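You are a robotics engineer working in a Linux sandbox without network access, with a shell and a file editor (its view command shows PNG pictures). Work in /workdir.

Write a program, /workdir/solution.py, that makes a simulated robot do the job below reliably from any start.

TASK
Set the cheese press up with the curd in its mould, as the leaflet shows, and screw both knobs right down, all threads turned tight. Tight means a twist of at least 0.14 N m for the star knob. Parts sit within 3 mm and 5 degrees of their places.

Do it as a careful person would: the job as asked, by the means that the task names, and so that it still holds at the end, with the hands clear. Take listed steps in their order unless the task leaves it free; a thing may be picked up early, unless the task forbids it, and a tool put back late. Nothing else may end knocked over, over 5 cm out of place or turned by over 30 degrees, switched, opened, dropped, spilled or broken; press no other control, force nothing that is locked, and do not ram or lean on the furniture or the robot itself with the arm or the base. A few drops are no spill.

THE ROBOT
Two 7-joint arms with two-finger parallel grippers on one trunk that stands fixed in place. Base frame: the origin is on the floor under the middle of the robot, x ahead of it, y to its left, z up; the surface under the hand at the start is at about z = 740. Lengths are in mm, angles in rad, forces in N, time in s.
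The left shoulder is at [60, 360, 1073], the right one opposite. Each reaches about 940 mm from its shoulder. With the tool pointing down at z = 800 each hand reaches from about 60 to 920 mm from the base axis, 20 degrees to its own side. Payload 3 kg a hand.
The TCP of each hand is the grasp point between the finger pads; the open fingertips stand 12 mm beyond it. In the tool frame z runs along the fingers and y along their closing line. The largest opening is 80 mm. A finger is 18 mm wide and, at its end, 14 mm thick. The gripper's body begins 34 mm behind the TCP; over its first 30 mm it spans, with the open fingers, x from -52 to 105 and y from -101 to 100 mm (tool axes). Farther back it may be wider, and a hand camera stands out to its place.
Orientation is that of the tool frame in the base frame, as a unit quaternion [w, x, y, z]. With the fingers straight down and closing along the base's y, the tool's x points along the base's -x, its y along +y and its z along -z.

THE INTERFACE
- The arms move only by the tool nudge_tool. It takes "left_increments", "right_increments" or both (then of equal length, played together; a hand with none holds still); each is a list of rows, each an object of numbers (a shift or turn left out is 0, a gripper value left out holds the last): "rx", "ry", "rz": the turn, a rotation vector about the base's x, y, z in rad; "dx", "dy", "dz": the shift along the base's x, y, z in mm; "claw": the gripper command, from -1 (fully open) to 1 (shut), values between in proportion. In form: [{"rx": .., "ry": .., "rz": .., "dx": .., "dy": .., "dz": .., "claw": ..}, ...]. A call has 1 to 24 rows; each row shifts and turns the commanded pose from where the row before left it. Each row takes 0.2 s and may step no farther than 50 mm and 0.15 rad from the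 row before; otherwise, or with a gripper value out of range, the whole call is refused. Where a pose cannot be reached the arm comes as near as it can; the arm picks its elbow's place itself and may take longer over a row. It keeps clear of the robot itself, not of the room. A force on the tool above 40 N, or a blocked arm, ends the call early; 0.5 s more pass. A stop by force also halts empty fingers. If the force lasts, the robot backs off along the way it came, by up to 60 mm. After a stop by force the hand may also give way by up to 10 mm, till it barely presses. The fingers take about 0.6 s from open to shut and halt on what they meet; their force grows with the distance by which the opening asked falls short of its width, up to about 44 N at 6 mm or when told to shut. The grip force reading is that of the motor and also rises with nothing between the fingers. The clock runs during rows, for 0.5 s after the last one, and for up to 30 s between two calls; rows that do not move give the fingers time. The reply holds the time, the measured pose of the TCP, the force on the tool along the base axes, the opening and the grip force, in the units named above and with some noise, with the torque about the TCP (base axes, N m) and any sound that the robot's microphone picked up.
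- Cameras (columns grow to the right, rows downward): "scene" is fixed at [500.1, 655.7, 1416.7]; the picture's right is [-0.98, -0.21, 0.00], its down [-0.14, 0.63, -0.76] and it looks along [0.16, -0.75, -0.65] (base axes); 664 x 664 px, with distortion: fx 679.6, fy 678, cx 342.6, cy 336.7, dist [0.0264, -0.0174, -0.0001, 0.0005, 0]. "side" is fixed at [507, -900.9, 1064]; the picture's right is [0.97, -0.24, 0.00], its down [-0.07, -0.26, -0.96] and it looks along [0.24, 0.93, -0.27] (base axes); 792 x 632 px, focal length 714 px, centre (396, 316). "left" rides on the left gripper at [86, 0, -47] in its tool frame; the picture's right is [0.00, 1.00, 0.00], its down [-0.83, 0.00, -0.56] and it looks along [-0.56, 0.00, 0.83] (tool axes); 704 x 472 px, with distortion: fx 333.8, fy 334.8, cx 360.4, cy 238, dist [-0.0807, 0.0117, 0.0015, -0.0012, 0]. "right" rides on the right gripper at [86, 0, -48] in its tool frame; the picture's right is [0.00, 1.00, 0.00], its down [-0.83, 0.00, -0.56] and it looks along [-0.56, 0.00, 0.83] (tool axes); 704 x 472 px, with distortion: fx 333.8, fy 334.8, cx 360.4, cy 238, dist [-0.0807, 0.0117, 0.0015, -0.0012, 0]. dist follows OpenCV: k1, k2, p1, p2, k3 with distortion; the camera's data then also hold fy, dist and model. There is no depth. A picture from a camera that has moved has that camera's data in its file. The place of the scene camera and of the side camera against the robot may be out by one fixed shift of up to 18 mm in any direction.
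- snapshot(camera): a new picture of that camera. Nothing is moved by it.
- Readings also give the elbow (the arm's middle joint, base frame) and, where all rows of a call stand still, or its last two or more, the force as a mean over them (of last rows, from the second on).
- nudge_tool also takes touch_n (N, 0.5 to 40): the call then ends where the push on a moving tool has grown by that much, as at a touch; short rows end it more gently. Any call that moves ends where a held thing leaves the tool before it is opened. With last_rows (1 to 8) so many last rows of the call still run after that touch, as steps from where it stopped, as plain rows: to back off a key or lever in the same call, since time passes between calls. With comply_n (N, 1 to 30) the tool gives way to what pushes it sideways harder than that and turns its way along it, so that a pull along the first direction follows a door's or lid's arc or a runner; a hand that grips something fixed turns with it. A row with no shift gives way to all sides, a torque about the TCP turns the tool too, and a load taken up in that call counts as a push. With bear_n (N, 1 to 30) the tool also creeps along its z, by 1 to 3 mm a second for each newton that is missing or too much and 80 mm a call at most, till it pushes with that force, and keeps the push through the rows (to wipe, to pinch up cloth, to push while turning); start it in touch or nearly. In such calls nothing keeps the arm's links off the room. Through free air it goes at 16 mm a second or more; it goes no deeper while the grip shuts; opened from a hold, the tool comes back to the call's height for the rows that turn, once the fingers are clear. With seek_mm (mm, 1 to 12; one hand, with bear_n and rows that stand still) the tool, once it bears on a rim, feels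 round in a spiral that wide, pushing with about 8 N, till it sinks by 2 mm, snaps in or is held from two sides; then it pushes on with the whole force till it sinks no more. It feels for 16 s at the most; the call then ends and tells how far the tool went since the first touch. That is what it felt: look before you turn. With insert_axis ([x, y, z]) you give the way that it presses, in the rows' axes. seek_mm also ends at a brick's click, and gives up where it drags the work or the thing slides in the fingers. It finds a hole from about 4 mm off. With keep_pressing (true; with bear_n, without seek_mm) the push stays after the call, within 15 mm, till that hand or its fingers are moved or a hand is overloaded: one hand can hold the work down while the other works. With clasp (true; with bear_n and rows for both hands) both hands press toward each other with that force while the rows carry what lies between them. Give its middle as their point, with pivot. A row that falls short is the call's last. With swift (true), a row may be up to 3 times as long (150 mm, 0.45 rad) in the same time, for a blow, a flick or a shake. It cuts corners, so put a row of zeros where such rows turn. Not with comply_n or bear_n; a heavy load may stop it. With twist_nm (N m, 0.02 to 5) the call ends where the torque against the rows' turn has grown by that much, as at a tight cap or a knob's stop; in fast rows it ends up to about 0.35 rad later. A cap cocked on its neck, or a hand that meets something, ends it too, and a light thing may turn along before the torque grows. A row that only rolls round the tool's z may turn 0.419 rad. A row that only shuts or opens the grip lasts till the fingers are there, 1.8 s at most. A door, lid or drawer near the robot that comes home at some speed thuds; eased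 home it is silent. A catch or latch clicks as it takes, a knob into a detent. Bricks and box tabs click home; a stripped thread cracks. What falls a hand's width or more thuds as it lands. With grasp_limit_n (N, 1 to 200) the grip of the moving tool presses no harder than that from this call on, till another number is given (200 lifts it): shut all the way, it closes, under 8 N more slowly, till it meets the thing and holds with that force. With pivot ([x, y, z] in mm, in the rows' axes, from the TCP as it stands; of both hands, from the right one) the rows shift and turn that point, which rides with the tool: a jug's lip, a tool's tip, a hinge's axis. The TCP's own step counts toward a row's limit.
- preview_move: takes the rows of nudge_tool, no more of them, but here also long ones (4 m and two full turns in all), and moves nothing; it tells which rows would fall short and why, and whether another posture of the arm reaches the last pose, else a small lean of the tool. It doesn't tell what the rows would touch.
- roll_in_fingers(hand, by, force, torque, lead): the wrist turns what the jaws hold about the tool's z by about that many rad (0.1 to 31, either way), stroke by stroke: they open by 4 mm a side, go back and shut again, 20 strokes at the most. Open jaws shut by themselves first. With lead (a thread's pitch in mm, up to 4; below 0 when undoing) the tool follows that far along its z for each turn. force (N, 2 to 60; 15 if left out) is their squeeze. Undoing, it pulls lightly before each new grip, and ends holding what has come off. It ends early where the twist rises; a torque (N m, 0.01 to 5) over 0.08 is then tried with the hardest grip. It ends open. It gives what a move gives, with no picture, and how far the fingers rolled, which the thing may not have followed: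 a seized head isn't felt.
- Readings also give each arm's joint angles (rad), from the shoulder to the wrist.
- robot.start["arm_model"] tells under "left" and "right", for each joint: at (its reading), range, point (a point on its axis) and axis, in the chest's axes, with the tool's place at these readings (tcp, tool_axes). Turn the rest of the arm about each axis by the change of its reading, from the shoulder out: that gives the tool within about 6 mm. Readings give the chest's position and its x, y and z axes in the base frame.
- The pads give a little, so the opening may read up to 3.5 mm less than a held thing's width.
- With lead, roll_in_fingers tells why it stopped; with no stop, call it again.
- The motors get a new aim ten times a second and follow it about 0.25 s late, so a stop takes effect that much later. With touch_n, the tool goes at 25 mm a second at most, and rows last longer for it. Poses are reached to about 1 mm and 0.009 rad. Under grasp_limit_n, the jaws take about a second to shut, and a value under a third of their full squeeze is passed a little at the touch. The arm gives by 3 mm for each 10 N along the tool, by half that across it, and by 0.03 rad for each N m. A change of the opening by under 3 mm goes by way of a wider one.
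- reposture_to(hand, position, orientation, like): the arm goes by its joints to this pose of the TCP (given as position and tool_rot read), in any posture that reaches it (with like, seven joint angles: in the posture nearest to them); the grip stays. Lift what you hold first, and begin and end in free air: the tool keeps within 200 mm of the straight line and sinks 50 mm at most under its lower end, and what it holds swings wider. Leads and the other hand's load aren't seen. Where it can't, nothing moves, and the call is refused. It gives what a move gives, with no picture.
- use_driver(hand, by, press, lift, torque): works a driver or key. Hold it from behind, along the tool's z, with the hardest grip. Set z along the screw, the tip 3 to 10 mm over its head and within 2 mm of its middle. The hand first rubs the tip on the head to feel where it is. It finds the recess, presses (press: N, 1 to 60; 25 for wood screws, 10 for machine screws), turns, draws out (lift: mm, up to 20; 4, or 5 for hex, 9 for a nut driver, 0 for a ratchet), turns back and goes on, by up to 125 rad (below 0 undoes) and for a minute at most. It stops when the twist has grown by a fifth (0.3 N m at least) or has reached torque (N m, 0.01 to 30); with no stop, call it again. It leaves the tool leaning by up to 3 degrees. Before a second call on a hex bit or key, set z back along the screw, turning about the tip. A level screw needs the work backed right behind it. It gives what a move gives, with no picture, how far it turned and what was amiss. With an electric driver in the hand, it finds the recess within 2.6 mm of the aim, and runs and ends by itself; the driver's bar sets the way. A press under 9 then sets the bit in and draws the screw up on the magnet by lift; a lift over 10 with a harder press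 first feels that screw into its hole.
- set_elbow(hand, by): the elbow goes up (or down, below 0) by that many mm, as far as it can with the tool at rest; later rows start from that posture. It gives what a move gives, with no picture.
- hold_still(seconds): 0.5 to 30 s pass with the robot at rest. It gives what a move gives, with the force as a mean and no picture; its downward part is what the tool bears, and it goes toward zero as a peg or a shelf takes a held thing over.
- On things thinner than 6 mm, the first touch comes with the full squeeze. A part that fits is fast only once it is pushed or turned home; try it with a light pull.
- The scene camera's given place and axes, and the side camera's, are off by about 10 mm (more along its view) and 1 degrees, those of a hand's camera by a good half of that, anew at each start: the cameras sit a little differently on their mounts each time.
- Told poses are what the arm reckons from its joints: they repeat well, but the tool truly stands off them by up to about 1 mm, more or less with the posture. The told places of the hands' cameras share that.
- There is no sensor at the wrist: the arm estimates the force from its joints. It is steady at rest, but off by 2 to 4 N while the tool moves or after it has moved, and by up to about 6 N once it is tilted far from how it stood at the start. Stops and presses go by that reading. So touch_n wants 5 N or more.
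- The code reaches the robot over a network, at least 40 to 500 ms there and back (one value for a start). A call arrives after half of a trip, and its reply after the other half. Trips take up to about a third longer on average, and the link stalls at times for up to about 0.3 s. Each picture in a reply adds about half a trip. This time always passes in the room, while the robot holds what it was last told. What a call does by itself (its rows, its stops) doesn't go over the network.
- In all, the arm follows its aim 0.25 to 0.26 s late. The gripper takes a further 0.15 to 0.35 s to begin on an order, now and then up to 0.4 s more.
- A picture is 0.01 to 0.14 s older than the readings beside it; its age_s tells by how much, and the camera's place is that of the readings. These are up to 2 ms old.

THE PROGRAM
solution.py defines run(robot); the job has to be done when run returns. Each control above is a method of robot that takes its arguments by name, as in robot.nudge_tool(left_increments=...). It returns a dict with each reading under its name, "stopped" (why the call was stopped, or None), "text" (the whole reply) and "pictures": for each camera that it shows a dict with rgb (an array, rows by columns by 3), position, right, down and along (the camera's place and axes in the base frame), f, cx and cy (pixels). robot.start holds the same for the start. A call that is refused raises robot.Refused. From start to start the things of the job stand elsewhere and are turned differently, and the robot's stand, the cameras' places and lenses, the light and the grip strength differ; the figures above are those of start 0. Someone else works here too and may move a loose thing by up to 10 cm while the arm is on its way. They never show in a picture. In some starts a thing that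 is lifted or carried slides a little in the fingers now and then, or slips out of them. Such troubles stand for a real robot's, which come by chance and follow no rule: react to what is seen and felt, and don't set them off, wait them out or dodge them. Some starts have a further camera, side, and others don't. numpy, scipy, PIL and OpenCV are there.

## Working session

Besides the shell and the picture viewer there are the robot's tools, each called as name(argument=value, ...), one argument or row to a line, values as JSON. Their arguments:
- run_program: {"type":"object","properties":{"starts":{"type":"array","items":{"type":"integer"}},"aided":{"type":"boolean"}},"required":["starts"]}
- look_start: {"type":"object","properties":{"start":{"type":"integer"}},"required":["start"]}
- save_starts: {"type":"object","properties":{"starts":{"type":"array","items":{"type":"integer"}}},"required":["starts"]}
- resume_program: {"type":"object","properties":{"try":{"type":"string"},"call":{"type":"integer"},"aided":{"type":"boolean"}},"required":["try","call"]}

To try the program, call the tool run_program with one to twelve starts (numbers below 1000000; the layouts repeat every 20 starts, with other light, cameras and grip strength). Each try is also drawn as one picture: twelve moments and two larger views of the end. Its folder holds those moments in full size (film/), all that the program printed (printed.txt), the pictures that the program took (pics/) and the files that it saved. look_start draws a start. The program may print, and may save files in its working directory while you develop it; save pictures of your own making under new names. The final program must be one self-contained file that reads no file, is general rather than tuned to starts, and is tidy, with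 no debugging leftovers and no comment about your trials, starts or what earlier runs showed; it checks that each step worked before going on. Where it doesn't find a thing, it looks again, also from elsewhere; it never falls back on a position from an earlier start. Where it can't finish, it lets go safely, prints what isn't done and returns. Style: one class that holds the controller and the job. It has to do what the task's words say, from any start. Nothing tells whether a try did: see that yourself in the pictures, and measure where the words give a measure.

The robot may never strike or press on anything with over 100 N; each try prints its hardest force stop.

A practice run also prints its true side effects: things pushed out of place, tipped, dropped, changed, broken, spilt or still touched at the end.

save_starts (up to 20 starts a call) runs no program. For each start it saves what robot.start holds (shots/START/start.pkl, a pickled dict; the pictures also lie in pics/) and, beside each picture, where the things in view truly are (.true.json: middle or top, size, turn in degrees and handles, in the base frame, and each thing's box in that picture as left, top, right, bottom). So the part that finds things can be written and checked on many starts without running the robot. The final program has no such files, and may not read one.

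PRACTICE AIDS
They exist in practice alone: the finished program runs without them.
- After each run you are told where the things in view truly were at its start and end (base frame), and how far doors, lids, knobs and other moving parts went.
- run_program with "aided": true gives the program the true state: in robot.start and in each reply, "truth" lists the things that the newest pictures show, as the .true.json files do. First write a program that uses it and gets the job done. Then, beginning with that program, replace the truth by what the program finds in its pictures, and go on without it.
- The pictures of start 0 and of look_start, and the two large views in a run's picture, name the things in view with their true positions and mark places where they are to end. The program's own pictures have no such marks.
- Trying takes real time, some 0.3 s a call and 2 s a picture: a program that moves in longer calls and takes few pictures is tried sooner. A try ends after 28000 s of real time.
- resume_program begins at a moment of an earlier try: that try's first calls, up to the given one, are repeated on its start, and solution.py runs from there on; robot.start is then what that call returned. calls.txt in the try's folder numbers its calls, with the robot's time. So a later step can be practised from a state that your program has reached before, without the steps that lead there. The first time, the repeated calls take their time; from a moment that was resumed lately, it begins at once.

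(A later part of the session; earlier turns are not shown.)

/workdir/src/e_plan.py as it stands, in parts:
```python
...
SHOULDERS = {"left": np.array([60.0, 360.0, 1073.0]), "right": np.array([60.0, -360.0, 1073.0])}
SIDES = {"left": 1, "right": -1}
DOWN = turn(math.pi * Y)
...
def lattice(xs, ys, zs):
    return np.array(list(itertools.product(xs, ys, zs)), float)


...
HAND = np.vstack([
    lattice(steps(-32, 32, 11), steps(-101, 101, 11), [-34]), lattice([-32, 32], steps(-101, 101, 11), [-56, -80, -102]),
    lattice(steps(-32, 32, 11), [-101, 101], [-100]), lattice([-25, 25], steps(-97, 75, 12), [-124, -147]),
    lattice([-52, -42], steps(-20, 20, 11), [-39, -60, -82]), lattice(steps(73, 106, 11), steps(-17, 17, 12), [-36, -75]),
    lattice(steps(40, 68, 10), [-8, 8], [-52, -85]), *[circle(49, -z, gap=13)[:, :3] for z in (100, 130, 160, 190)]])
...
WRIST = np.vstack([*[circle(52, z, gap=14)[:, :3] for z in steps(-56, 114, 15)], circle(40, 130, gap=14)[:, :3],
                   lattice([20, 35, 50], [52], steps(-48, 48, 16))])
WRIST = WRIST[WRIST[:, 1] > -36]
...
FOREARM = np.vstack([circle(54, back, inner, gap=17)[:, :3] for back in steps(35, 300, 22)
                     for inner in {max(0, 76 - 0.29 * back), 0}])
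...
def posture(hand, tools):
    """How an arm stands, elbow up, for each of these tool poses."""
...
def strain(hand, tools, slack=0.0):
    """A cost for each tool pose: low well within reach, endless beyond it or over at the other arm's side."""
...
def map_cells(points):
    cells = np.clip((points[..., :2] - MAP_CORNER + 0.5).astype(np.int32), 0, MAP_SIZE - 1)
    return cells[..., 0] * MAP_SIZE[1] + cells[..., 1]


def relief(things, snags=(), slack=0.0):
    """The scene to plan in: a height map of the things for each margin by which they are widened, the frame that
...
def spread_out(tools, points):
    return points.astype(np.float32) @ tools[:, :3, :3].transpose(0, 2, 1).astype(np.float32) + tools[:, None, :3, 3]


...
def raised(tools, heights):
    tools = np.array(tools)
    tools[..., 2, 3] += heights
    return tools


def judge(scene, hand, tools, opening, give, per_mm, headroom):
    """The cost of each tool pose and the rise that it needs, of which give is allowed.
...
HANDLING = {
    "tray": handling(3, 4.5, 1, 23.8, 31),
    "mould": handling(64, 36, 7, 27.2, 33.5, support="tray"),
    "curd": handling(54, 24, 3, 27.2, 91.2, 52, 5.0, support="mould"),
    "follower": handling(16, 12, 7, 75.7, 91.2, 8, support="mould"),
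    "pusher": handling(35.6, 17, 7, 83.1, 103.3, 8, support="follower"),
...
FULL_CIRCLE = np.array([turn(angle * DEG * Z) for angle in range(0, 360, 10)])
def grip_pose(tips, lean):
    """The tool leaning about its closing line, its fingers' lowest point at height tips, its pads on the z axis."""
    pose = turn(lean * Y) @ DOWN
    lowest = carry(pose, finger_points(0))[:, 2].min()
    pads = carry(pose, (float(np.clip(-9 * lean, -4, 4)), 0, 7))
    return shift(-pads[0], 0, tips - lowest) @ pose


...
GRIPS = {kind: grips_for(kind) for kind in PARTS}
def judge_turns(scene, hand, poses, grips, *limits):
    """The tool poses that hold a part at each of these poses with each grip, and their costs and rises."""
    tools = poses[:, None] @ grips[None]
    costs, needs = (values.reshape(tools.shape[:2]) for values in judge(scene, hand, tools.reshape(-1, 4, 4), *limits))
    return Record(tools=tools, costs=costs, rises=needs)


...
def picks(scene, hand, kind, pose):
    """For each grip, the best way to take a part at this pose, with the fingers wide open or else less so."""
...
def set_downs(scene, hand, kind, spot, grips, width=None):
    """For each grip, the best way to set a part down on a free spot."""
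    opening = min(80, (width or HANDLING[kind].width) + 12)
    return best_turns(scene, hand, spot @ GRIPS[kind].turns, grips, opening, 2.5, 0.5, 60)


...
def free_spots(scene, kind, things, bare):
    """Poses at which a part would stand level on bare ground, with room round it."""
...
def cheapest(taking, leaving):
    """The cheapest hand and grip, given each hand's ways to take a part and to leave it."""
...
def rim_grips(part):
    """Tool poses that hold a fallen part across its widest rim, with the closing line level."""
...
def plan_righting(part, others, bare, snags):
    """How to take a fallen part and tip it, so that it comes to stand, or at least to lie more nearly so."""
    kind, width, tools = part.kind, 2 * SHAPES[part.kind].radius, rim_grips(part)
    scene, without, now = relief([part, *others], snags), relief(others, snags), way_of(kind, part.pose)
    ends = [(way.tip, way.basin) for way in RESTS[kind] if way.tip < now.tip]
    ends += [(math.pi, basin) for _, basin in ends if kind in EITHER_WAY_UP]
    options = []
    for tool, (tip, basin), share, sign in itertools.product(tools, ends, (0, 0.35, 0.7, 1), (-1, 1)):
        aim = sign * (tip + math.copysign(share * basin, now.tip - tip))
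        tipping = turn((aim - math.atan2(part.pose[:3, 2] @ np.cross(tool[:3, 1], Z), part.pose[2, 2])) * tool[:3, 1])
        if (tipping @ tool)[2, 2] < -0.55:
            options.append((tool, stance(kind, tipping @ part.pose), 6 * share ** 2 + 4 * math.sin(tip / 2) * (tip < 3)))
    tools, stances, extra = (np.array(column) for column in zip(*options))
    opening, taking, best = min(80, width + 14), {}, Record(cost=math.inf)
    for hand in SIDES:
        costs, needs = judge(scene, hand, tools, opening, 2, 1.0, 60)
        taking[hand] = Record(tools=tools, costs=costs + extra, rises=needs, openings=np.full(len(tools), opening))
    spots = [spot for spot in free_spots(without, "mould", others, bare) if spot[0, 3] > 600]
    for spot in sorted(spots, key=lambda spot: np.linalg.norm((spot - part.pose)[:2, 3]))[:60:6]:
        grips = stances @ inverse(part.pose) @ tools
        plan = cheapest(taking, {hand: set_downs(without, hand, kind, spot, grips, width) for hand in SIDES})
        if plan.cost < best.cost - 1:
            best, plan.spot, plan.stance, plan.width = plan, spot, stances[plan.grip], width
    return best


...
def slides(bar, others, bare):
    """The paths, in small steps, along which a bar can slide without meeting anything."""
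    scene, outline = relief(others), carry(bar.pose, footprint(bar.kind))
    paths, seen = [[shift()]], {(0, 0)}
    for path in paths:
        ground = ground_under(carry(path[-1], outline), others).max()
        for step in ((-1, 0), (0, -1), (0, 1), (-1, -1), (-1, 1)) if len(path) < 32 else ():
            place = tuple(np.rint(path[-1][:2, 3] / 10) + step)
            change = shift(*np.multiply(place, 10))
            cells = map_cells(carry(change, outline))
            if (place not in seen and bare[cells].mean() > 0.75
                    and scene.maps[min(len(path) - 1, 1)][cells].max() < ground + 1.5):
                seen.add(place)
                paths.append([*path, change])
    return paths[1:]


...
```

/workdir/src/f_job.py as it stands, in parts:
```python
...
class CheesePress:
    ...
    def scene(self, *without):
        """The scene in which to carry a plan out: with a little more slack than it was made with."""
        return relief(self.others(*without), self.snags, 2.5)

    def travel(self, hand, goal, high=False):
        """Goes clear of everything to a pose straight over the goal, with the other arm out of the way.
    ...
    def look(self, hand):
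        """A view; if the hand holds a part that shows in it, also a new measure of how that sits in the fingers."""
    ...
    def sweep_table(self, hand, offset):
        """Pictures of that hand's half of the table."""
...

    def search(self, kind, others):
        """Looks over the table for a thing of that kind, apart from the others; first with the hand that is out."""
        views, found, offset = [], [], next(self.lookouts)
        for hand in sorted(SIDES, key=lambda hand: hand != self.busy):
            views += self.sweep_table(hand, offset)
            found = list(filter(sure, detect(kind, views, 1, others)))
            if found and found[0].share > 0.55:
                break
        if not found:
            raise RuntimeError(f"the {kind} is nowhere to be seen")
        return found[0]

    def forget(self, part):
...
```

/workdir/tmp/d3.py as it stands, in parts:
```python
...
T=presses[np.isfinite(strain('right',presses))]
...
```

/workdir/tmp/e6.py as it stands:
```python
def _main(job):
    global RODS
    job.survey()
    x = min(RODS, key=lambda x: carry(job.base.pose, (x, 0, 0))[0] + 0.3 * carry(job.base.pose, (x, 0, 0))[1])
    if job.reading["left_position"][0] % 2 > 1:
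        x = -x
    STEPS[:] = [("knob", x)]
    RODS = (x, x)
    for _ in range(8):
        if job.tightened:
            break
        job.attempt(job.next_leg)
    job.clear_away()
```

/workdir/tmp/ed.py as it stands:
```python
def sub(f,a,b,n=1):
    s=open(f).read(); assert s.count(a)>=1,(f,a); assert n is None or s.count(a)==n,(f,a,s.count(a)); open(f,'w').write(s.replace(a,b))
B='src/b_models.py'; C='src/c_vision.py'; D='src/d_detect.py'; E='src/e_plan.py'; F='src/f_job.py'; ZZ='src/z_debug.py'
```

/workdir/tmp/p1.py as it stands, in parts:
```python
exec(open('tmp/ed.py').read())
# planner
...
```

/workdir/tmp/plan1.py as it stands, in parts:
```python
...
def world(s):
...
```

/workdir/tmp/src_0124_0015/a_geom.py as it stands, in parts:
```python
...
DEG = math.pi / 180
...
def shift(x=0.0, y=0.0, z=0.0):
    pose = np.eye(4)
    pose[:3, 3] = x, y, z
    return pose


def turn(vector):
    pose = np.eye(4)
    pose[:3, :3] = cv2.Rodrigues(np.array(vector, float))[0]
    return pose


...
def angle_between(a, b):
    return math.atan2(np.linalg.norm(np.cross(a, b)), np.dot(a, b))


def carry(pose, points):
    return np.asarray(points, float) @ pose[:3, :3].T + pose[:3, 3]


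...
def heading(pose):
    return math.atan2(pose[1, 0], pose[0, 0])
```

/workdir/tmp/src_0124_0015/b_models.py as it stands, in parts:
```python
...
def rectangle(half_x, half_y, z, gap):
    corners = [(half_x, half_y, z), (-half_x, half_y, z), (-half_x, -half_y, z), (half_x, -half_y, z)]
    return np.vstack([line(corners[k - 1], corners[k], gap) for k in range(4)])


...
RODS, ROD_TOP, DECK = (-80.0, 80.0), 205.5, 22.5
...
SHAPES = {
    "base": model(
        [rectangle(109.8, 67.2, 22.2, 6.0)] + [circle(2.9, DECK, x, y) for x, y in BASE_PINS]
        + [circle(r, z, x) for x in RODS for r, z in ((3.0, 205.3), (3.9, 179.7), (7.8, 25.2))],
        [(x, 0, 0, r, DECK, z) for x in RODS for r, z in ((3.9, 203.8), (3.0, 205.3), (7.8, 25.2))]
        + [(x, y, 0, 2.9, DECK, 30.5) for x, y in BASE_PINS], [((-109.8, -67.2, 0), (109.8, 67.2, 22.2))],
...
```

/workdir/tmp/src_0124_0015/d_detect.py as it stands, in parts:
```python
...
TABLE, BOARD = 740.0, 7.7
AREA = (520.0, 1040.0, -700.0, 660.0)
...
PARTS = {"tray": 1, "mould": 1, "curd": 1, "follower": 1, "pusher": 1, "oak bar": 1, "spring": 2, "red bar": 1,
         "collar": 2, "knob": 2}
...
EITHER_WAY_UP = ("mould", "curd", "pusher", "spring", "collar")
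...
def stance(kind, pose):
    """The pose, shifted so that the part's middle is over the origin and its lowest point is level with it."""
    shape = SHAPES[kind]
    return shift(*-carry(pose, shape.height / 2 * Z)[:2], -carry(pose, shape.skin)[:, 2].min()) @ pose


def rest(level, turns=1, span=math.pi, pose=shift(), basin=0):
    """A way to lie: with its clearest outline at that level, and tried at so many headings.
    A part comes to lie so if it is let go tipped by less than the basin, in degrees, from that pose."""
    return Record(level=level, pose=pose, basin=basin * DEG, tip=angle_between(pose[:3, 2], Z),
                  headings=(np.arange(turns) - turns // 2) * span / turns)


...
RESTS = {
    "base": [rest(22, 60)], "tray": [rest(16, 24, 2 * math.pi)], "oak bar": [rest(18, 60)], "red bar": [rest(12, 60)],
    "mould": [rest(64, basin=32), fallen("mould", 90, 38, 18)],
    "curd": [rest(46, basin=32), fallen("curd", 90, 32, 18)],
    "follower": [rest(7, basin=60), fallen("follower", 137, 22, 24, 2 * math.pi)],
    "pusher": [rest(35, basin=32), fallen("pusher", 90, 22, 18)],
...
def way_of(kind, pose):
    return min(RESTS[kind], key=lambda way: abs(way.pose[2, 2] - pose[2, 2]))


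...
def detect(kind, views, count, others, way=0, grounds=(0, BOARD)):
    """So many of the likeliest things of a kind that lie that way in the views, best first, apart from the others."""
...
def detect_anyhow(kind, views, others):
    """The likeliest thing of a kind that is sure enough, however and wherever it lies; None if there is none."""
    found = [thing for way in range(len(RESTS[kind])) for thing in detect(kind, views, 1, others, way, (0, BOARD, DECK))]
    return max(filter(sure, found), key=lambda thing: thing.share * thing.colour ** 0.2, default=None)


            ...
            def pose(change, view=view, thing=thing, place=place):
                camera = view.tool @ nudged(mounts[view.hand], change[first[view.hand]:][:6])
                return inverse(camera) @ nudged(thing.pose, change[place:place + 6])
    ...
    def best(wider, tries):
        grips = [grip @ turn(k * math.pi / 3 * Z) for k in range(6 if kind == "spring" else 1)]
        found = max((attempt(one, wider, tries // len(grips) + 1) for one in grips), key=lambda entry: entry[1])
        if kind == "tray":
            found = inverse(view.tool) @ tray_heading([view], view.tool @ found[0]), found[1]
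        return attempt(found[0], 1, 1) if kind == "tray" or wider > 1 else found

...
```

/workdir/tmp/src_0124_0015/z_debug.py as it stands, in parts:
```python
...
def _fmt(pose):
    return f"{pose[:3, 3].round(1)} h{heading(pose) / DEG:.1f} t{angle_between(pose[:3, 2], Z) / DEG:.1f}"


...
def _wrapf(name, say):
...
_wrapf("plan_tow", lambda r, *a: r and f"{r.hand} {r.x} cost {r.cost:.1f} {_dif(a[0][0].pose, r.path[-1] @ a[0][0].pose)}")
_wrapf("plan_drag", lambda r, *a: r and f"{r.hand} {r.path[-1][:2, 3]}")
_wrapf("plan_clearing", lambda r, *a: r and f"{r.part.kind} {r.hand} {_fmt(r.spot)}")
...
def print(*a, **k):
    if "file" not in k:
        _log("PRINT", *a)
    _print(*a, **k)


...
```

```bash
cd /workdir && python3 - <<'EOF'
exec(open('tmp/ed.py').read())
sub(E,"6 * share ** 2 + 4 * math.sin(tip / 2) * (tip < 3)","6 * share ** 2 + 8 * math.sin(tip)")
EOF
cat > tmp/right1.py <<'EOF'
from plan1 import *
rng=np.random.default_rng(int(sys.argv[1]))
for k in ('spring','knob','pusher','mould','curd','follower','collar'):
  for wi in range(1,len(RESTS[k])):
    out=[]; t0=time.time()
    for n in range(5):
        O,bare=world(int(rng.integers(20)))
        part=[t for t in O if t.kind==k][0]; oth=[t for t in O if t is not part]
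        sc=relief(oth); spots=[s for s in free_spots(sc,k,oth,bare)]
        s=spots[rng.integers(len(spots))]
        part.pose=s@turn(rng.uniform(0,7)*Z)@RESTS[k][wi].pose
        p=plan_righting(part,oth,bare,[])
        if not np.isfinite(p.cost): out.append(f'({s[0,3]:.0f},{s[1,3]:.0f}) NONE'); continue
        g=inverse(part.pose)@p.tool; end=p.stance@g
        lean=lambda T: math.asin(T[2,0])/DEG
        out.append(f"({s[0,3]:.0f},{s[1,3]:.0f}) c{p.cost:.0f} {lean(p.tool):.0f}>{lean(end):.0f} tip{angle_between(p.stance[:3,2],Z)/DEG:.0f}")
    print(k,wi,'%.0fs'%((time.time()-t0)/5),' | '.join(out),flush=True)
EOF
export OMP_NUM_THREADS=1; python3 tmp/right1.py 0
```

```text
spring 1 2s (670,320) c10 -24>52 tip14 | (570,-380) NONE | (730,-560) c13 -16>54 tip160 | (690,360) c10 -24>52 tip166 | (670,-500) c12 40>-30 tip20
knob 1 2s (750,-220) c3 -16>29 tip0 | (730,-480) c3 16>-19 tip10 | (730,260) NONE | (750,-480) c3 -24>21 tip0 | (610,-140) c3 -24>21 tip0
knob 2 2s (570,-440) c9 24>-21 tip45 | (730,-80) c11 40>-5 tip45 | (690,160) c13 -8>26 tip56 | (790,340) c10 -8>32 tip50 | (670,320) c13 8>48 tip50
knob 3 3s (690,-560) c19 -24>50 tip106 | (570,140) c20 -24>55 tip101 | (650,-220) c19 -24>50 tip106 | (650,-200) c19 -24>50 tip106 | (770,-140) NONE
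pusher 1 2s (690,-420) c8 -24>55 tip169 | (690,400) c9 -24>55 tip11 | (670,-300) c8 -24>55 tip11 | (570,160) c9 40>-28 tip22 | (570,340) c11 32>-26 tip32
mould 1 5s (750,320) c7 40>-39 tip169 | (770,260) c8 -24>55 tip169 | (670,-460) c7 40>-39 tip11 | (650,-560) c7 32>-47 tip11 | (630,60) c9 -16>52 tip158
curd 1 4s (650,-100) c8 -32>36 tip22 | (570,-420) c7 40>-39 tip169 | (610,-540) c7 40>-39 tip11 | (590,-560) c7 40>-39 tip11 | (670,220) c7 40>-39 tip11
follower 1 1s (710,-340) c15 -24>53 tip60 | (650,-460) c12 48>-29 tip60 | (650,-80) c13 -24>53 tip60 | (730,-460) NONE | (770,220) NONE
collar 1 1s (710,-520) c9 -16>42 tip32 | (670,-240) c8 40>-19 tip31 | (650,-260) c8 40>-19 tip31 | (730,-300) c9 24>-21 tip45 | (590,-540) c8 40>-19 tip32
```

```bash
cd /workdir && grep -n "def plan_righting" -A 28 src/e_plan.py | head -40 && cat > tmp/right2.py <<'EOF'
from plan1 import *
rng=np.random.default_rng(0)
for k,wi in (('spring',1),('knob',1),('knob',3),('follower',1)):
    for n in range(14):
        L=int(rng.integers(20)); O,bare=world(L)
        part=[t for t in O if t.kind==k][0]; oth=[t for t in O if t is not part]
        sc=relief(oth); spots=[s for s in free_spots(sc,k,oth,bare)]
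        s=spots[rng.integers(len(spots))]; a=rng.uniform(0,7)
        part.pose=s@turn(a*Z)@RESTS[k][wi].pose
        p=plan_righting(part,oth,bare,[])
        if np.isfinite(p.cost): continue
        T=rim_grips(part); scene=relief(O)
        c=np.minimum(*[judge(scene,h,T,min(80,2*SHAPES[k].radius+14),2,1,60)[0] for h in SIDES])
        print(k,wi,L,s[:2,3],round(a/DEG),'feasible leans',sorted({round(math.asin(t[2,0])/DEG) for t in T[np.isfinite(c)]}),'spots',len([s for s in free_spots(sc,'mould',oth,bare) if s[0,3]>600]),flush=True)
EOF
export OMP_NUM_THREADS=1; python3 tmp/right2.py
```

```text
371:def plan_righting(part, others, bare, snags):
372-    """How to take a fallen part and tip it, so that it comes to stand, or at least to lie more nearly so."""
373-    kind, width, tools = part.kind, 2 * SHAPES[part.kind].radius, rim_grips(part)
374-    scene, without, now = relief([part, *others], snags), relief(others, snags), way_of(kind, part.pose)
375-    ends = [(way.tip, way.basin) for way in RESTS[kind] if way.tip < now.tip]
376-    ends += [(math.pi, basin) for _, basin in ends if kind in EITHER_WAY_UP]
377-    options = []
378-    for tool, (tip, basin), share, sign in itertools.product(tools, ends, (0, 0.35, 0.7, 1), (-1, 1)):
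379-        aim = sign * (tip + math.copysign(share * basin, now.tip - tip))
380-        tipping = turn((aim - math.atan2(part.pose[:3, 2] @ np.cross(tool[:3, 1], Z), part.pose[2, 2])) * tool[:3, 1])
381-        if (tipping @ tool)[2, 2] < -0.55:
382-            options.append((tool, stance(kind, tipping @ part.pose), 6 * share ** 2 + 8 * math.sin(tip)))
383-    tools, stances, extra = (np.array(column) for column in zip(*options))
384-    opening, taking, best = min(80, width + 14), {}, Record(cost=math.inf)
385-    for hand in SIDES:
386-        costs, needs = judge(scene, hand, tools, opening, 2, 1.0, 60)
387-        taking[hand] = Record(tools=tools, costs=costs + extra, rises=needs, openings=np.full(len(tools), opening))
388-    spots = [spot for spot in free_spots(without, "mould", others, bare) if spot[0, 3] > 600]
389-    for spot in sorted(spots, key=lambda spot: np.linalg.norm((spot - part.pose)[:2, 3]))[:60:6]:
390-        grips = stances @ inverse(part.pose) @ tools
391-        plan = cheapest(taking, {hand: set_downs(without, hand, kind, spot, grips, width) for hand in SIDES})
392-        if plan.cost < best.cost - 1:
393-            best, plan.spot, plan.stance, plan.width = plan, spot, stances[plan.grip], width
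394-    return best
395-
396-
397-def moved(things, change):
398-    return [Record(kind=thing.kind, pose=change @ thing.pose) for thing in things]
399-
spring 1 6 [ 570. -380.] 7 feasible leans [-16, -8, 8, 16, 24, 32] spots 44
spring 1 5 [730. 160.] 1 feasible leans [-16, -8, 0, 8, 16, 24] spots 15
spring 1 7 [ 730. -480.] 13 feasible leans [-8, 0, 8, 16, 24, 32] spots 77
spring 1 5 [670. 180.] 154 feasible leans [-24, -16, -8, 8, 16, 24] spots 15
knob 1 8 [ 650. -200.] 357 feasible leans [] spots 71
knob 3 14 [630.  40.] 21 feasible leans [-16, -8, 0, 8, 16, 24, 32] spots 89
knob 3 18 [ 570. -220.] 233 feasible leans [-24, -16, -8, 0, 8, 16, 24, 32, 40] spots 23
knob 3 18 [710. 120.] 399 feasible leans [-24, 16, 24] spots 23
knob 3 12 [770. 260.] 185 feasible leans [-16, 0, 8, 16, 24] spots 52
follower 1 19 [ 790. -440.] 388 feasible leans [-32, -24, -16, -8, 0, 8, 16, 32] spots 80
follower 1 1 [ 790. -140.] 384 feasible leans [-16, -8, 0, 8, 16] spots 77
follower 1 7 [730. 340.] 330 feasible leans [-8, 0, 8] spots 67
follower 1 17 [ 730. -560.] 370 feasible leans [-16, -8, 0, 8, 16, 24] spots 90
follower 1 3 [670. 200.] 11 feasible leans [-24, -16, -8, 0, 8, 16, 24, 32] spots 71
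```

```bash
cd /workdir && python3 - <<'EOF'
exec(open('tmp/ed.py').read())
sub(E,'''    """How to take a fallen part and tip it, so that it comes to stand, or at least to lie more nearly so."""
''','''    """How to take a fallen part and tip it, so that it comes to stand, or to lie more nearly so, or at least handier."""
''')
sub(E,'''    ends = [(way.tip, way.basin) for way in RESTS[kind] if way.tip < now.tip]
    ends += [(math.pi, basin) for _, basin in ends if kind in EITHER_WAY_UP]
    options = []
    for tool, (tip, basin), share, sign in itertools.product(tools, ends, (0, 0.35, 0.7, 1), (-1, 1)):
        aim = sign * (tip + math.copysign(share * basin, now.tip - tip))
        tipping = turn((aim - math.atan2(part.pose[:3, 2] @ np.cross(tool[:3, 1], Z), part.pose[2, 2])) * tool[:3, 1])
        if (tipping @ tool)[2, 2] < -0.55:
            options.append((tool, stance(kind, tipping @ part.pose), 6 * share ** 2 + 8 * math.sin(tip)))
''','''    aims = [(way.tip + share * way.basin, 6 * share ** 2 + 5 * way.tip)
            for way in RESTS[kind] if way.tip < now.tip for share in (0, 0.35, 0.7, 1)]
    aims += [(math.pi - tip, cost) for tip, cost in aims if kind in EITHER_WAY_UP] + [(now.tip, 20)]
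    options = []
    for tool, (tip, cost), sign in itertools.product(tools, aims, (-1, 1)):
        angle = sign * tip - math.atan2(part.pose[:3, 2] @ np.cross(tool[:3, 1], Z), part.pose[2, 2])
        if (turn(angle * tool[:3, 1]) @ tool)[2, 2] < -0.55:
            options.append((tool, stance(kind, turn(angle * tool[:3, 1]) @ part.pose), cost))
''')
sub(E,'''    spots = [spot for spot in free_spots(without, "mould", others, bare) if spot[0, 3] > 600]
    for spot in sorted(spots, key=lambda spot: np.linalg.norm((spot - part.pose)[:2, 3]))[:60:6]:
        grips = stances @ inverse(part.pose) @ tools
        plan = cheapest(taking, {hand: set_downs(without, hand, kind, spot, grips, width) for hand in SIDES})
        if plan.cost < best.cost - 1:
            best, plan.spot, plan.stance, plan.width = plan, spot, stances[plan.grip], width
    return best
''','''    spots = [spot for spot in free_spots(without, "mould" if width > 30 else "pusher", others, bare) if spot[0, 3] > 600]
    spots, grips = sorted(spots, key=lambda spot: np.linalg.norm((spot - part.pose)[:2, 3])), stances @ inverse(part.pose) @ tools
    for spot in spots[::len(spots) // 24 + 1]:
        plan = cheapest(taking, {hand: set_downs(without, hand, kind, spot, grips, width) for hand in SIDES})
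        if plan.cost < best.cost - 1.5:
            best, plan.spot, plan.stance, plan.width = plan, spot, stances[plan.grip], width
    return best
''')
EOF
cat > tmp/right3.py <<'EOF'
from plan1 import *
rng=np.random.default_rng(int(sys.argv[1]))
for k,wi in (('spring',1),('knob',3),('follower',1),('pusher',1),('mould',1),('curd',1))[int(sys.argv[1])%2::2]:
    out=[];t0=time.time()
    for n in range(12):
        L=int(rng.integers(20)); O,bare=world(L)
        part=[t for t in O if t.kind==k][0]; oth=[t for t in O if t is not part]
        sc=relief(oth); spots=[s for s in free_spots(sc,k,oth,bare)]
        s=spots[rng.integers(len(spots))]; a=rng.uniform(0,7)
        part.pose=s@turn(a*Z)@RESTS[k][wi].pose; o=''
        for it in range(6):
            p=plan_righting(part,oth,bare,[])
            if not np.isfinite(p.cost): o+='NONE'; break
            g=p.stance@inverse(part.pose)@p.tool
            w=set_downs(sc,p.hand,k,p.spot,g[None],p.width); pose=w.tools[0]@inverse(g)@p.stance
            tip=angle_between(pose[:3,2],Z)
            if k in EITHER_WAY_UP and tip>2: o+='ok'; break
            way=[w for w in RESTS[k] if tip<=w.tip+w.basin+0.02][0]
            if not way.tip: o+='ok'; break
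            o+=f'{way.tip/DEG:.0f}>'
            part.pose=p.spot@turn(math.atan2(pose[1,2],pose[0,2])*Z)@way.pose
        out.append(o)
    print(k,'%.0fs'%(time.time()-t0),' '.join(out),flush=True)
EOF
export OMP_NUM_THREADS=1; python3 tmp/right3.py 0 & python3 tmp/right3.py 1; wait
```

```text
spring 115s ok ok ok ok ok 90>90>ok 90>ok ok ok ok ok ok
follower 61s 137>137>137>137>137>137> 137>137>137>137>137>137> NONE 137>137>137>137>137>137> ok 137>137>137>137>137>137> ok 137>137>137>137>137>137> 137>137>137>137>137>137> ok ok ok
mould 196s ok ok ok ok ok ok ok ok ok ok ok ok
knob 569s 90>45>ok 180>180>180>180>180>180> 180>180>180>180>180>180> 90>45>ok 180>90>45>ok 180>90>45>ok 180>180>180>180>180>180> 90>45>ok 180>180>180>180>180>180> 180>90>45>ok 90>45>ok 90>45>ok
Still running in the background as job /tmp/bash_jobs.1000/3065f36de8c7 (pid 7069).
```

```bash
cd /workdir && kill -- -$(cat /tmp/bash_jobs.1000/3065f36de8c7/pid) 2>/dev/null; python3 - <<'EOF'
exec(open('tmp/ed.py').read())
sub(E,"[(now.tip, 20)]","[(now.tip, 45)]")
sub(E,'''    opening, taking, best = min(80, width + 14), {}, Record(cost=math.inf)
''','''    opening, taking, best = min(80, width + 14), {}, Record(cost=math.inf)
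''')
s=open('tmp/right3.py').read().replace("(('spring',1),('knob',3),('follower',1),('pusher',1),('mould',1),('curd',1))","(('follower',1),('knob',3))").replace("range(12)","range(8)").replace("range(6)","range(5)")
open('tmp/right3.py','w').write(s)
EOF
export OMP_NUM_THREADS=1; timeout 500 python3 tmp/right3.py 0 & timeout 500 python3 tmp/right3.py 1; wait
```

```text
follower 25s ok ok ok ok ok 137>137>137>137>137> 137>ok 137>137>137>137>137>
knob 202s 90>45>ok 180>90>45>ok 90>45>ok 90>45>ok 180>90>45>ok 90>45>ok 90>45>ok 90>45>ok
```

```bash
cd /workdir && python3 - <<'EOF'
exec(open('tmp/ed.py').read())
sub(E,"6 * share ** 2 + 5 * way.tip)","6 * share ** 2 + 10 * math.sqrt(way.tip))")
sub(D,'rest(7, basin=60)','rest(7, basin=72)')
EOF
export OMP_NUM_THREADS=1; (timeout 560 python3 tmp/det3.py 60 61 62 > tmp/o1.txt 2>&1 &  timeout 560 python3 tmp/det3.py 69 77 79 > tmp/o2.txt 2>&1; wait); cat tmp/o1.txt tmp/o2.txt | grep -v "collar\|follower" | cut -c1-170
```

```text
60 mould [656.  33. 796.] tilt 0 1mm 0.69/0.74* | 314mm 0.29/0.81 6s
60 curd [639. 269. 772.] tilt 180 0mm 0.57/0.65* | 1mm 0.31/0.68 5s
60 spring [ 653. -389.  756.] tilt 90 - | 2mm 0.58/0.36* 3s
60 spring [ 799. -272.  763.] tilt 0 1mm 0.73/0.47* | - 3s
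60 knob [775. -19. 749.] tilt 0 1mm 0.73/0.27* | 257mm 0.41/0.64 | 268mm 0.43/0.59* | 5mm 0.61/0.39* 14s
60 knob [ 744. -396.  757.] tilt 180 6mm 0.57/0.36* | 278mm 0.41/0.64 | 356mm 0.43/0.59* | 2mm 0.68/0.44* 15s
61 curd [571. 251. 764.] tilt 0 1mm 0.55/0.50* | 0mm 0.39/0.58 5s
61 pusher [ 738. -423.  765.] tilt 180 1mm 0.73/0.32* | 160mm 0.32/0.77 4s
61 spring [ 658. -367.  756.] tilt 90 284mm 0.59/0.28* | 1mm 0.60/0.31* 3s
61 spring [ 902. -217.  748.] tilt 90 10mm 0.59/0.28* | 2mm 0.64/0.28* 3s
61 knob [ 790. -271.  775.] tilt 0 1mm 0.71/0.37* | 238mm 0.40/0.63 | 253mm 0.40/0.60 | 6mm 0.59/0.49* 15s
61 knob [ 789. -305.  775.] tilt 0 1mm 0.69/0.41* | 265mm 0.40/0.63 | 273mm 0.40/0.60 | 6mm 0.56/0.48* 15s
62 mould [726. 222. 780.] tilt 0 1mm 0.71/0.77* | 250mm 0.36/0.79 6s
62 curd [676. 373. 772.] tilt 0 0mm 0.67/0.57* | 1mm 0.33/0.57 4s
62 pusher [ 688. -376.  784.] tilt 0 1mm 0.77/0.35* | 486mm 0.43/0.66* 4s
62 spring [ 645. -346.  756.] tilt 90 - | 1mm 0.72/0.37* 3s
62 spring [587. -95. 755.] tilt 0 1mm 0.88/0.39* | - 3s
62 knob [ 793. -282.  757.] tilt 0 1mm 0.77/0.32* | 201mm 0.42/0.55* | 256mm 0.38/0.60 | 4mm 0.64/0.42* 15s
62 knob [ 687. -378.  757.] tilt 0 473mm 0.34/0.57 | 344mm 0.42/0.55* | 399mm 0.38/0.60 | 321mm 0.39/0.63 24s
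69 mould [800. 203. 780.] tilt 0 1mm 0.71/0.70* | 177mm 0.36/0.73 6s
69 curd [736. 397. 767.] tilt 90 4mm 0.28/0.52 | 0mm 0.67/0.52* 6s
69 pusher [713. 235. 770.] tilt 90 407mm 0.31/0.37 | 412mm 0.32/0.57 5s
69 spring [ 882. -181.  755.] tilt 0 1mm 0.75/0.32* | 11mm 0.48/0.27* 6s
69 spring [ 691. -380.  763.] tilt 0 1mm 0.79/0.41* | 283mm 0.48/0.27* 6s
69 knob [ 609. -275.  750.] tilt 7 1mm 0.75/0.33* | 0mm 0.78/0.33* | 201mm 0.48/0.56* | 6mm 0.58/0.44* 10s
69 knob [ 601. -387.  749.] tilt 0 0mm 0.71/0.34* | 537mm 0.48/0.56* | 312mm 0.48/0.56* | 6mm 0.58/0.44* 14s
77 mould [659.  30. 772.] tilt 0 1mm 0.81/0.73* | 308mm 0.34/0.74 6s
77 curd [575. 270. 764.] tilt 0 1mm 0.71/0.61* | 0mm 0.42/0.65 5s
77 pusher [877.  32. 757.] tilt 0 1mm 0.81/0.21* | 253mm 0.32/0.53 4s
77 spring [ 843. -226.  756.] tilt 90 - | 1mm 0.68/0.35* 3s
77 spring [ 803. -287.  787.] tilt 4 1mm 0.77/0.44* | 81mm 0.61/0.25* 3s
77 knob [ 684. -384.  757.] tilt 0 1mm 0.75/0.46* | 1mm 0.75/0.46* | 365mm 0.64/0.75* | 5mm 0.61/0.54* 10s
77 knob [ 655. -359.  757.] tilt 180 4mm 0.59/0.41* | 478mm 0.51/0.55* | 343mm 0.64/0.75* | 1mm 0.73/0.46* 14s
79 mould [689. 210. 788.] tilt 18 12mm 0.35/0.53 | 263mm 0.36/0.70 11s
79 curd [568.  61. 764.] tilt 0 3mm 0.34/0.34 | 378mm 0.31/0.38 6s
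79 pusher [605.  78. 757.] tilt 0 1mm 0.78/0.25* | 404mm 0.40/0.47 4s
79 spring [ 586. -120.  755.] tilt 0 1mm 0.85/0.35* | 6mm 0.51/0.27* 4s
79 spring [ 712. -413.  748.] tilt 90 - | 2mm 0.73/0.30* 3s
79 knob [ 556. -166.  749.] tilt 0 1mm 0.81/0.26* | 376mm 0.32/0.57 | 509mm 0.40/0.55 | 6mm 0.60/0.34* 12s
79 knob [ 707. -330.  757.] tilt 0 1mm 0.77/0.35* | 6mm 0.41/0.36 | 634mm 0.40/0.55 | 6mm 0.66/0.45* 12s
```

```bash
cd /workdir && python3 - <<'EOF'
exec(open('tmp/ed.py').read())
sub(F,'''    def search(self, kind, others):
        """Looks over the table for a thing of that kind, apart from the others; first with the hand that is out."""
        views, found, offset = [], [], next(self.lookouts)
        for hand in sorted(SIDES, key=lambda hand: hand != self.busy):
            views += self.sweep_table(hand, offset)
            found = list(filter(sure, detect(kind, views, 1, others)))
            if found and found[0].share > 0.55:
                break
        if not found:
            raise RuntimeError(f"the {kind} is nowhere to be seen")
        return found[0]
''','''    def close_up(self, part):
        """Pictures of a part from nearby, from two sides."""
        hand, views = "left" if part.pose[1, 3] > 0 else "right", []
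        x, y, _ = part.pose[:3, 3] - SHOULDERS[hand]
        for yaw in (-0.7, 0.7):
            self.travel(hand, shift(*part.pose[:2, 3], TABLE + 120) @ turn((math.atan2(y, x) + yaw) * Z) @ DOWN)
            views.append(self.look(hand))
        return views

    def search(self, kind, others):
        """Looks over the table for a thing of that kind, apart from the others; first with the hand that is out."""
        views, found, offset = [], None, next(self.lookouts)
        for hand in sorted(SIDES, key=lambda hand: hand != self.busy):
            views += self.sweep_table(hand, offset)
            found = detect_anyhow(kind, views, others)
            if found and kind in PARTS:
                views += self.close_up(found)
                found = detect_anyhow(kind, views, others)
            if found and found.share > 0.55:
                break
        if not found:
            raise RuntimeError(f"the {kind} is nowhere to be seen")
        return found
''')
sub(D,'''    return max(filter(sure, found), key=lambda thing: thing.share * thing.colour ** 0.2, default=None)''',
'''    return max(filter(sure, found), key=lambda thing: thing.share - 0.02 * bool(way_of(kind, thing.pose).tip), default=None)''')
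sub(ZZ,'''_wrapf("plan_drag",''','''_wrapf("plan_righting", lambda r, part, *a: f"{part.kind} {_fmt(part.pose)} cost {r.cost:.1f} " + (f"{r.hand} lean {math.asin(r.tool[2, 0]) / DEG:.0f} spot {_fmt(r.spot)} stance {_fmt(r.stance)}" if r.cost < 1e9 else ""))
_wrapf("detect_anyhow", lambda t, kind, *a: t and f"{t.kind} {_fmt(t.pose)} {t.share:.2f} {t.colour:.2f}")
_wrapf("plan_drag",''')
EOF
export OMP_NUM_THREADS=1; python3 tmp/plan1.py 15; cat tmp/top.py | head -30; ls shots/15/pics
```

```text
15 56s tra:L6<-10 mou:L1<6 cur:L2 fol:L0<6 pus:L0 oak:R2<12d24 spr:R1 spr:CLEARkno@670,-200>CLEARcol@710,-240>STUCK red:R1<-6 col:R0 col:R2<18 kno:R0(l3<-0,120) kno:L3<18(l3<-0,120)
from plan1 import *
def draw(O,s,sc=0.62):
    m=relief(O); h=np.full(MAP_SIZE.prod(),TABLE,np.float32)
    for t in O:
        p=carry(t.pose,SHAPES[t.kind].skin); np.maximum.at(h,map_cells(p),p[:,2].astype(np.float32))
    h=cv2.dilate(h.reshape(MAP_SIZE),np.ones((3,3),np.uint8))
    im=cv2.applyColorMap(np.uint8(np.clip(np.sqrt(h-TABLE)*17,0,255)),cv2.COLORMAP_TURBO)
    for t in O:
        if t.kind in PARTS: cv2.putText(im:=im,'',(0,0),0,1,0)
    im=np.ascontiguousarray(im[120:660,150:1400][::-1,::-1])
    def px(p): return int(1400-1-(p[1]+800)),int(660-1-(p[0]-380))
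    for t in O:
        if t.kind in PARTS: cv2.putText(im,t.kind[:3]+'%d,%d'%tuple(t.pose[:2,3]),px(t.pose[:3,3]),0,0.6,(255,255,255),1)
    for hand in SIDES: cv2.circle(im,px(SHOULDERS[hand]),775,(200,200,200),1)
    cv2.putText(im,str(s),(10,40),0,1.4,(255,255,255),2)
    return cv2.resize(im,None,fx=sc,fy=sc,interpolation=cv2.INTER_AREA)
if __name__=='__main__':
    L=[int(a) for a in sys.argv[1:]]; ims=[draw(world(s)[0],s) for s in L]
    if len(ims)%2: ims.append(0*ims[0])
    cv2.imwrite('tmp/m1.png',np.vstack([np.hstack(ims[k:k+2]) for k in range(0,len(ims),2)]))
000_left.json
000_left.png
000_left.true.json
000_right.json
000_right.png
000_right.true.json
000_scene.json
000_scene.png
000_scene.true.json
000_side.json
000_side.png
000_side.true.json
```

```bash
cd /workdir && export OMP_NUM_THREADS=1; python3 tmp/top.py 15; python3 - <<'EOF'
import cv2,numpy as np
a=cv2.imread('tmp/m1.png'); a=a[:,:a.shape[1]//2]; b=cv2.imread('shots/15/pics/000_scene.png')
b=cv2.resize(b[100:600],None,fx=a.shape[1]/664,fy=a.shape[1]/664)
cv2.imwrite('tmp/m1.png',np.vstack([a,b[:,:a.shape[1]]]))
EOF
```

```text
(no output)
```

View /workdir/tmp/m1.png

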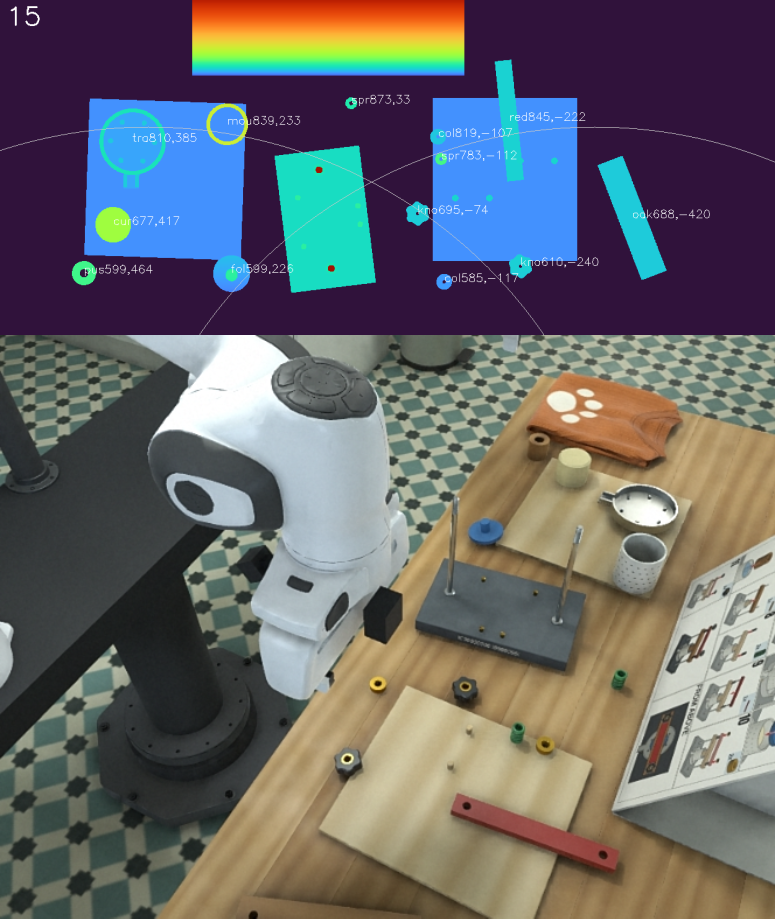

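```bash
cd /workdir && python3 - <<'EOF'
exec(open('tmp/ed.py').read())
sub(E,'''        cells = map_cells(carry(change, outline))
        return ((scene.maps[2][cells] > TABLE + 2).sum() + 5 * (scene.maps[0][cells] > TABLE + 2).sum()
                + (~bare[cells]).sum() / 20)
''','''        points = carry(change, outline)
        cells = map_cells(points)
        return ((scene.maps[2][cells] > TABLE + 2).sum() + 5 * (scene.maps[0][cells] > TABLE + 2).sum()
                + (~bare[cells] & (points[:, 0] > AREA[0] + 10)).sum() / 20 + max(0, AREA[0] + 65 - points[:, 0].mean()))
''')
EOF
cat > tmp/l15.py <<'EOF'
from plan1 import *
O,bare=world(15)
base=[t for t in O if t.kind=='base'][0]
part=[t for t in O if t.kind=='spring' and t.pose[0,3]>850][0]
keep=[t for t in O if t.kind not in PARTS]
print(base.pose[:2,3],heading(base.pose)/DEG)
fit_=[('tray',0),('mould',0),('oak bar',0),('spring',-80)]
for h in range(-90,90,15):
    row=[]
    for x in range(585,720,20):
        for y in range(-50,160,15):
            P=shift(x,y,TABLE)@turn(h*DEG*Z); out=carry(P,rectangle(109.8,67.2,0,4.0)[:,:3])
            if out[:,1].min()<-96 or out[:,1].max()>205: continue
            T=[Record(kind='base',pose=P)]+[Record(kind=k,pose=P@shift(r,0,HANDLING[k].seat)) for k,r in fit_]
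            c=picks(relief([part,*keep[1:] ,*T] if keep[0].kind=='base' else [part,*[k for k in keep if k.kind!='base'],*T]),'left','spring',part.pose).costs.min()
            if np.isfinite(c): row.append(f'({x},{y}):{c:.0f}')
    print(h,' '.join(row),flush=True)
EOF
export OMP_NUM_THREADS=1; python3 tmp/plan1.py 15 & timeout 550 python3 tmp/l15.py; wait
```

```text
[686.  75.] 7.0
-90 
-75 
-60 
-45 
-30 
-15 
0 
15 
30 
45 
60 
75 
15 59s tra:L6<-10 mou:L1<6 cur:L2 fol:L0<6 pus:L0 oak:R2<12d24 spr:R1 spr:CLEARkno@670,-200>CLEARcol@710,-240>STUCK red:R1<-6 col:R0 col:R2<18 kno:R0(l3<-0,120) kno:L3<18(l3<-0,120)
```

```bash
cd /workdir && cat > tmp/l15b.py <<'EOF'
from plan1 import *
O,bare=world(15)
part=[t for t in O if t.kind=='spring' and t.pose[0,3]>850][0]
G=np.array([grip_pose(14,l*DEG) for l in range(18,52,3)]); turns=np.array([turn(a*DEG*Z) for a in range(-80,40,3)])
ims=[]
for offs in ([0],[-25,0,25]):
    T=np.vstack([(part.pose@turns[:,None]@G[None]@shift(0,o)).reshape(-1,4,4) for o in offs])
    T=T[np.isfinite(strain('left',T))&np.isfinite(strain('left',raised(T,60)))]
    print(len(T),'poses; yaw',np.round(np.percentile([heading(t@DOWN)/DEG for t in T],[0,100])),'lean',np.round(np.percentile(np.arcsin(T[:,2,0])/DEG,[0,100])))
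    arm=posture('left',T); W,Fo=T.copy(),T.copy()
    W[:,:3]=np.stack([arm.ahead,T[:,:3,2],arm.inner,arm.wrist],2); Fo[:,:3]=np.stack([arm.inner,np.cross(arm.forearm,arm.inner),-arm.forearm,arm.wrist],2)
    P=np.concatenate([spread_out(T,HAND),spread_out(W,WRIST),spread_out(Fo,FOREARM)],1)
    best=[]
    for h in range(-90,90,10):
      for x in range(585,760,15):
        for y in range(-40,150,10):
            B=shift(x,y,TABLE)@turn(h*DEG*Z); out=carry(B,rectangle(109.8,67.2,0,20.0)[:,:3])
            out=out[out[:,0]>612]
            if len(out) and (out[:,1].min()<-96 or out[:,1].max()>210): continue
            best.append((h,x,y,B))
    from scipy.spatial import cKDTree
    R=np.array([carry(b[3],lattice(RODS,[0],[0]))[:,:2] for b in best]); clear=np.zeros(len(best))
    for p in P[::1 if len(offs)==1 else 2]:
        d=cKDTree(p[p[:,2]<952][:,:2]).query(R.reshape(-1,2))[0].reshape(-1,2).min(1)-4; clear=np.maximum(clear,d)
    for k in np.argsort(-clear)[:8]: print(best[k][:3],round(clear[k]),end='; ')
    print()
    for k in [k for k in np.argsort(-clear) if best[k][1]>625][:8]: print(best[k][:3],round(clear[k]),end='; ')
    print()
EOF
export OMP_NUM_THREADS=1; timeout 550 python3 tmp/l15b.py
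```

```text
Traceback (most recent call last):
  File "/workdir/tmp/l15b.py", line 9, in <module>
    print(len(T),'poses; yaw',np.round(np.percentile([heading(t@DOWN)/DEG for t in T],[0,100])),'lean',np.round(np.percentile(np.arcsin(T[:,2,0])/DEG,[0,100])))
                                       ~~~~~~~~~~~~~^^^^^^^^^^^^^^^^^^^^^^^^^^^^^^^^^^^^^^^^^^
IndexError: index -1 is out of bounds for axis 0 with size 0
```

```bash
cd /workdir && sed -i 's/for l in range(18,52,3)\]/for l in [*range(18,46,3),*range(-33,-17,3)]]/; s/for a in range(-80,40,3)/for a in range(0,360,3)/' tmp/l15b.py && export OMP_NUM_THREADS=1; timeout 550 python3 tmp/l15b.py
```

```text
53 poses; yaw [-180.  177.] lean [-33.  45.]
(-40, 585, 20) 61; (-40, 585, 30) 54; (-40, 600, 20) 51; (-60, 585, 10) 49; (-40, 585, 40) 48; (-50, 585, 30) 48; (-30, 585, 20) 47; (-40, 615, 20) 44; 
(-40, 630, 20) 39; (-10, 630, -10) 32; (-40, 630, 30) 30; (-10, 660, -10) 29; (0, 630, -20) 29; (-10, 645, -10) 29; (-40, 645, 20) 28; (0, 645, -20) 26; 
227 poses; yaw [-180.  177.] lean [-33.  45.]
(-40, 585, 20) 88; (-40, 585, 30) 81; (-40, 600, 20) 77; (-30, 585, 20) 75; (-60, 585, 10) 74; (-50, 585, 30) 74; (-40, 585, 40) 74; (-40, 600, 30) 70; 
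(-40, 630, 20) 61; (-40, 630, 30) 52; (-40, 645, 20) 49; (-30, 630, 20) 48; (-40, 645, 30) 45; (-10, 630, -10) 45; (-20, 630, 10) 44; (-40, 630, 40) 43; 
```

```bash
cd /workdir && cat > tmp/l15.py <<'EOF'
from plan1 import *
O,bare=world(15)
part=[t for t in O if t.kind=='spring' and t.pose[0,3]>850][0]
keep=[t for t in O if t.kind not in PARTS and t.kind!='base']
fit_=[('tray',0),('mould',0),('oak bar',0),('spring',-80)][:int(sys.argv[1])]
boards=relief(keep); scene=relief([part,*keep])
press=relief([Record(kind='base',pose=shift(700,0,TABLE))]+[Record(kind=k,pose=shift(700+r,0,TABLE+HANDLING[k].seat)) for k,r in fit_])
f=judge_turns(scene,'left',part.pose@FULL_CIRCLE,GRIPS['spring'].poses,25,7,0.5,60); T=f.tools[np.isfinite(f.costs)]; print(len(T),'tools',np.sort(f.costs.ravel())[:5])
for h in range(-90,90,10):
    row=[]
    for x in range(585,720,15):
        for y in range(-50,160,10):
            P=shift(x,y,TABLE)@turn(h*DEG*Z); out=carry(P,rectangle(109.8,67.2,0,4.0)[:,:3])
            if (boards.maps[1][map_cells(out)]>TABLE+2).any(): continue
            press.frame=shift(700,0,TABLE)@inverse(P)
            c=judge(press,'left',T,25,7,0.5,60)[0].min()
            if np.isfinite(c): row.append(f'({x},{y}):{c:.0f}')
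    if row: print(h,' '.join(row),flush=True)
EOF
export OMP_NUM_THREADS=1; python3 tmp/l15.py 0 > tmp/o1.txt & python3 tmp/l15.py 4 > tmp/o2.txt; wait; cat tmp/o1.txt tmp/o2.txt;  (python3 tmp/plan1.py 0 1 2 3 4 5 6 7 8 9 > tmp/o1.txt & python3 tmp/plan1.py 10 11 12 13 14 16 17 18 19 > tmp/o2.txt; wait); cat tmp/o1.txt tmp/o2.txt | grep -o "^[0-9]* \|[a-z]*:[^ ]*\(TOW\|DRAG\|CLEAR\|STUCK\)[^:]*" | tr '\n' ' ' | cut -c1-2500
```

```text
5 tools [8.045 8.062 8.556 8.661 9.332]
-40 (585,30):9
-30 (585,20):7 (600,20):7 (600,30):9 (615,20):9
-20 (585,10):9 (600,10):7 (600,20):9 (615,10):6 (615,20):6 (615,30):7 (615,40):9 (630,10):6 (630,20):7 (645,10):9
-10 (585,-10):7 (585,0):9 (600,-10):6 (600,0):7 (600,10):9 (615,-10):6 (615,0):6 (615,10):6 (615,20):7 (615,30):9 (630,-10):6 (630,0):7 (630,10):8 (645,-10):5 (645,0):5 (645,10):7 (645,20):8 (660,-10):8 (660,0):8 (660,10):8
0 (585,-20):7 (585,-10):9 (600,-20):6 (600,-10):7 (600,0):9 (615,-20):6 (615,-10):6 (615,0):7 (615,10):9 (630,-20):6 (630,-10):7 (630,0):9 (645,-20):5 (645,-10):5 (645,0):7 (645,10):8 (660,-20):7 (660,-10):7 (660,0):8
10 (585,-30):7 (600,-30):7 (600,-20):9 (615,-20):6 (615,-10):7 (615,0):9 (630,-20):7 (645,-20):7 (645,-10):7 (645,0):8 (660,-10):8 (660,0):9
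20 (600,-30):9 (615,-20):9 (645,-10):8
5 tools [8.045 8.062 8.556 8.661 9.332]
0  1  kno:TOWl0[-114.   27.]-8>L0(l3<-6,120) kno 2  oak:DRAG[ -60. -130.]n14>DRAG[-90. -30.]n10>R2<18d17 spr 3  4  pus:TOWr0[-42.  88.]40>R11<30@710,-140>R0 oak 5  6  pus:TOWr0[-120.    7.]-46>R10<-24@690,120>L0 oak 7  8  spr:TOWr0[-120.    3.]-46>R1<6 spr 9  10  11  spr:TOWr0[-68.  17.]25>R1 spr 12  13  14  oak:DRAG[-50. -50.]n6>R8<18@590,140>L2<12d24 spr col:TOWl0[-120.   -0.]46>TOWl1[126.  49.]40>L12<36 col 16  17  pus:TOWl0[-119.  -11.]46>L13<36@670,140>L0 oak 18  oak:DRAG[-110. -120.]n13>R3<12d24 spr 19  oak:DRAG[-60. -50.]n7>R4<-6d47 spr 
```

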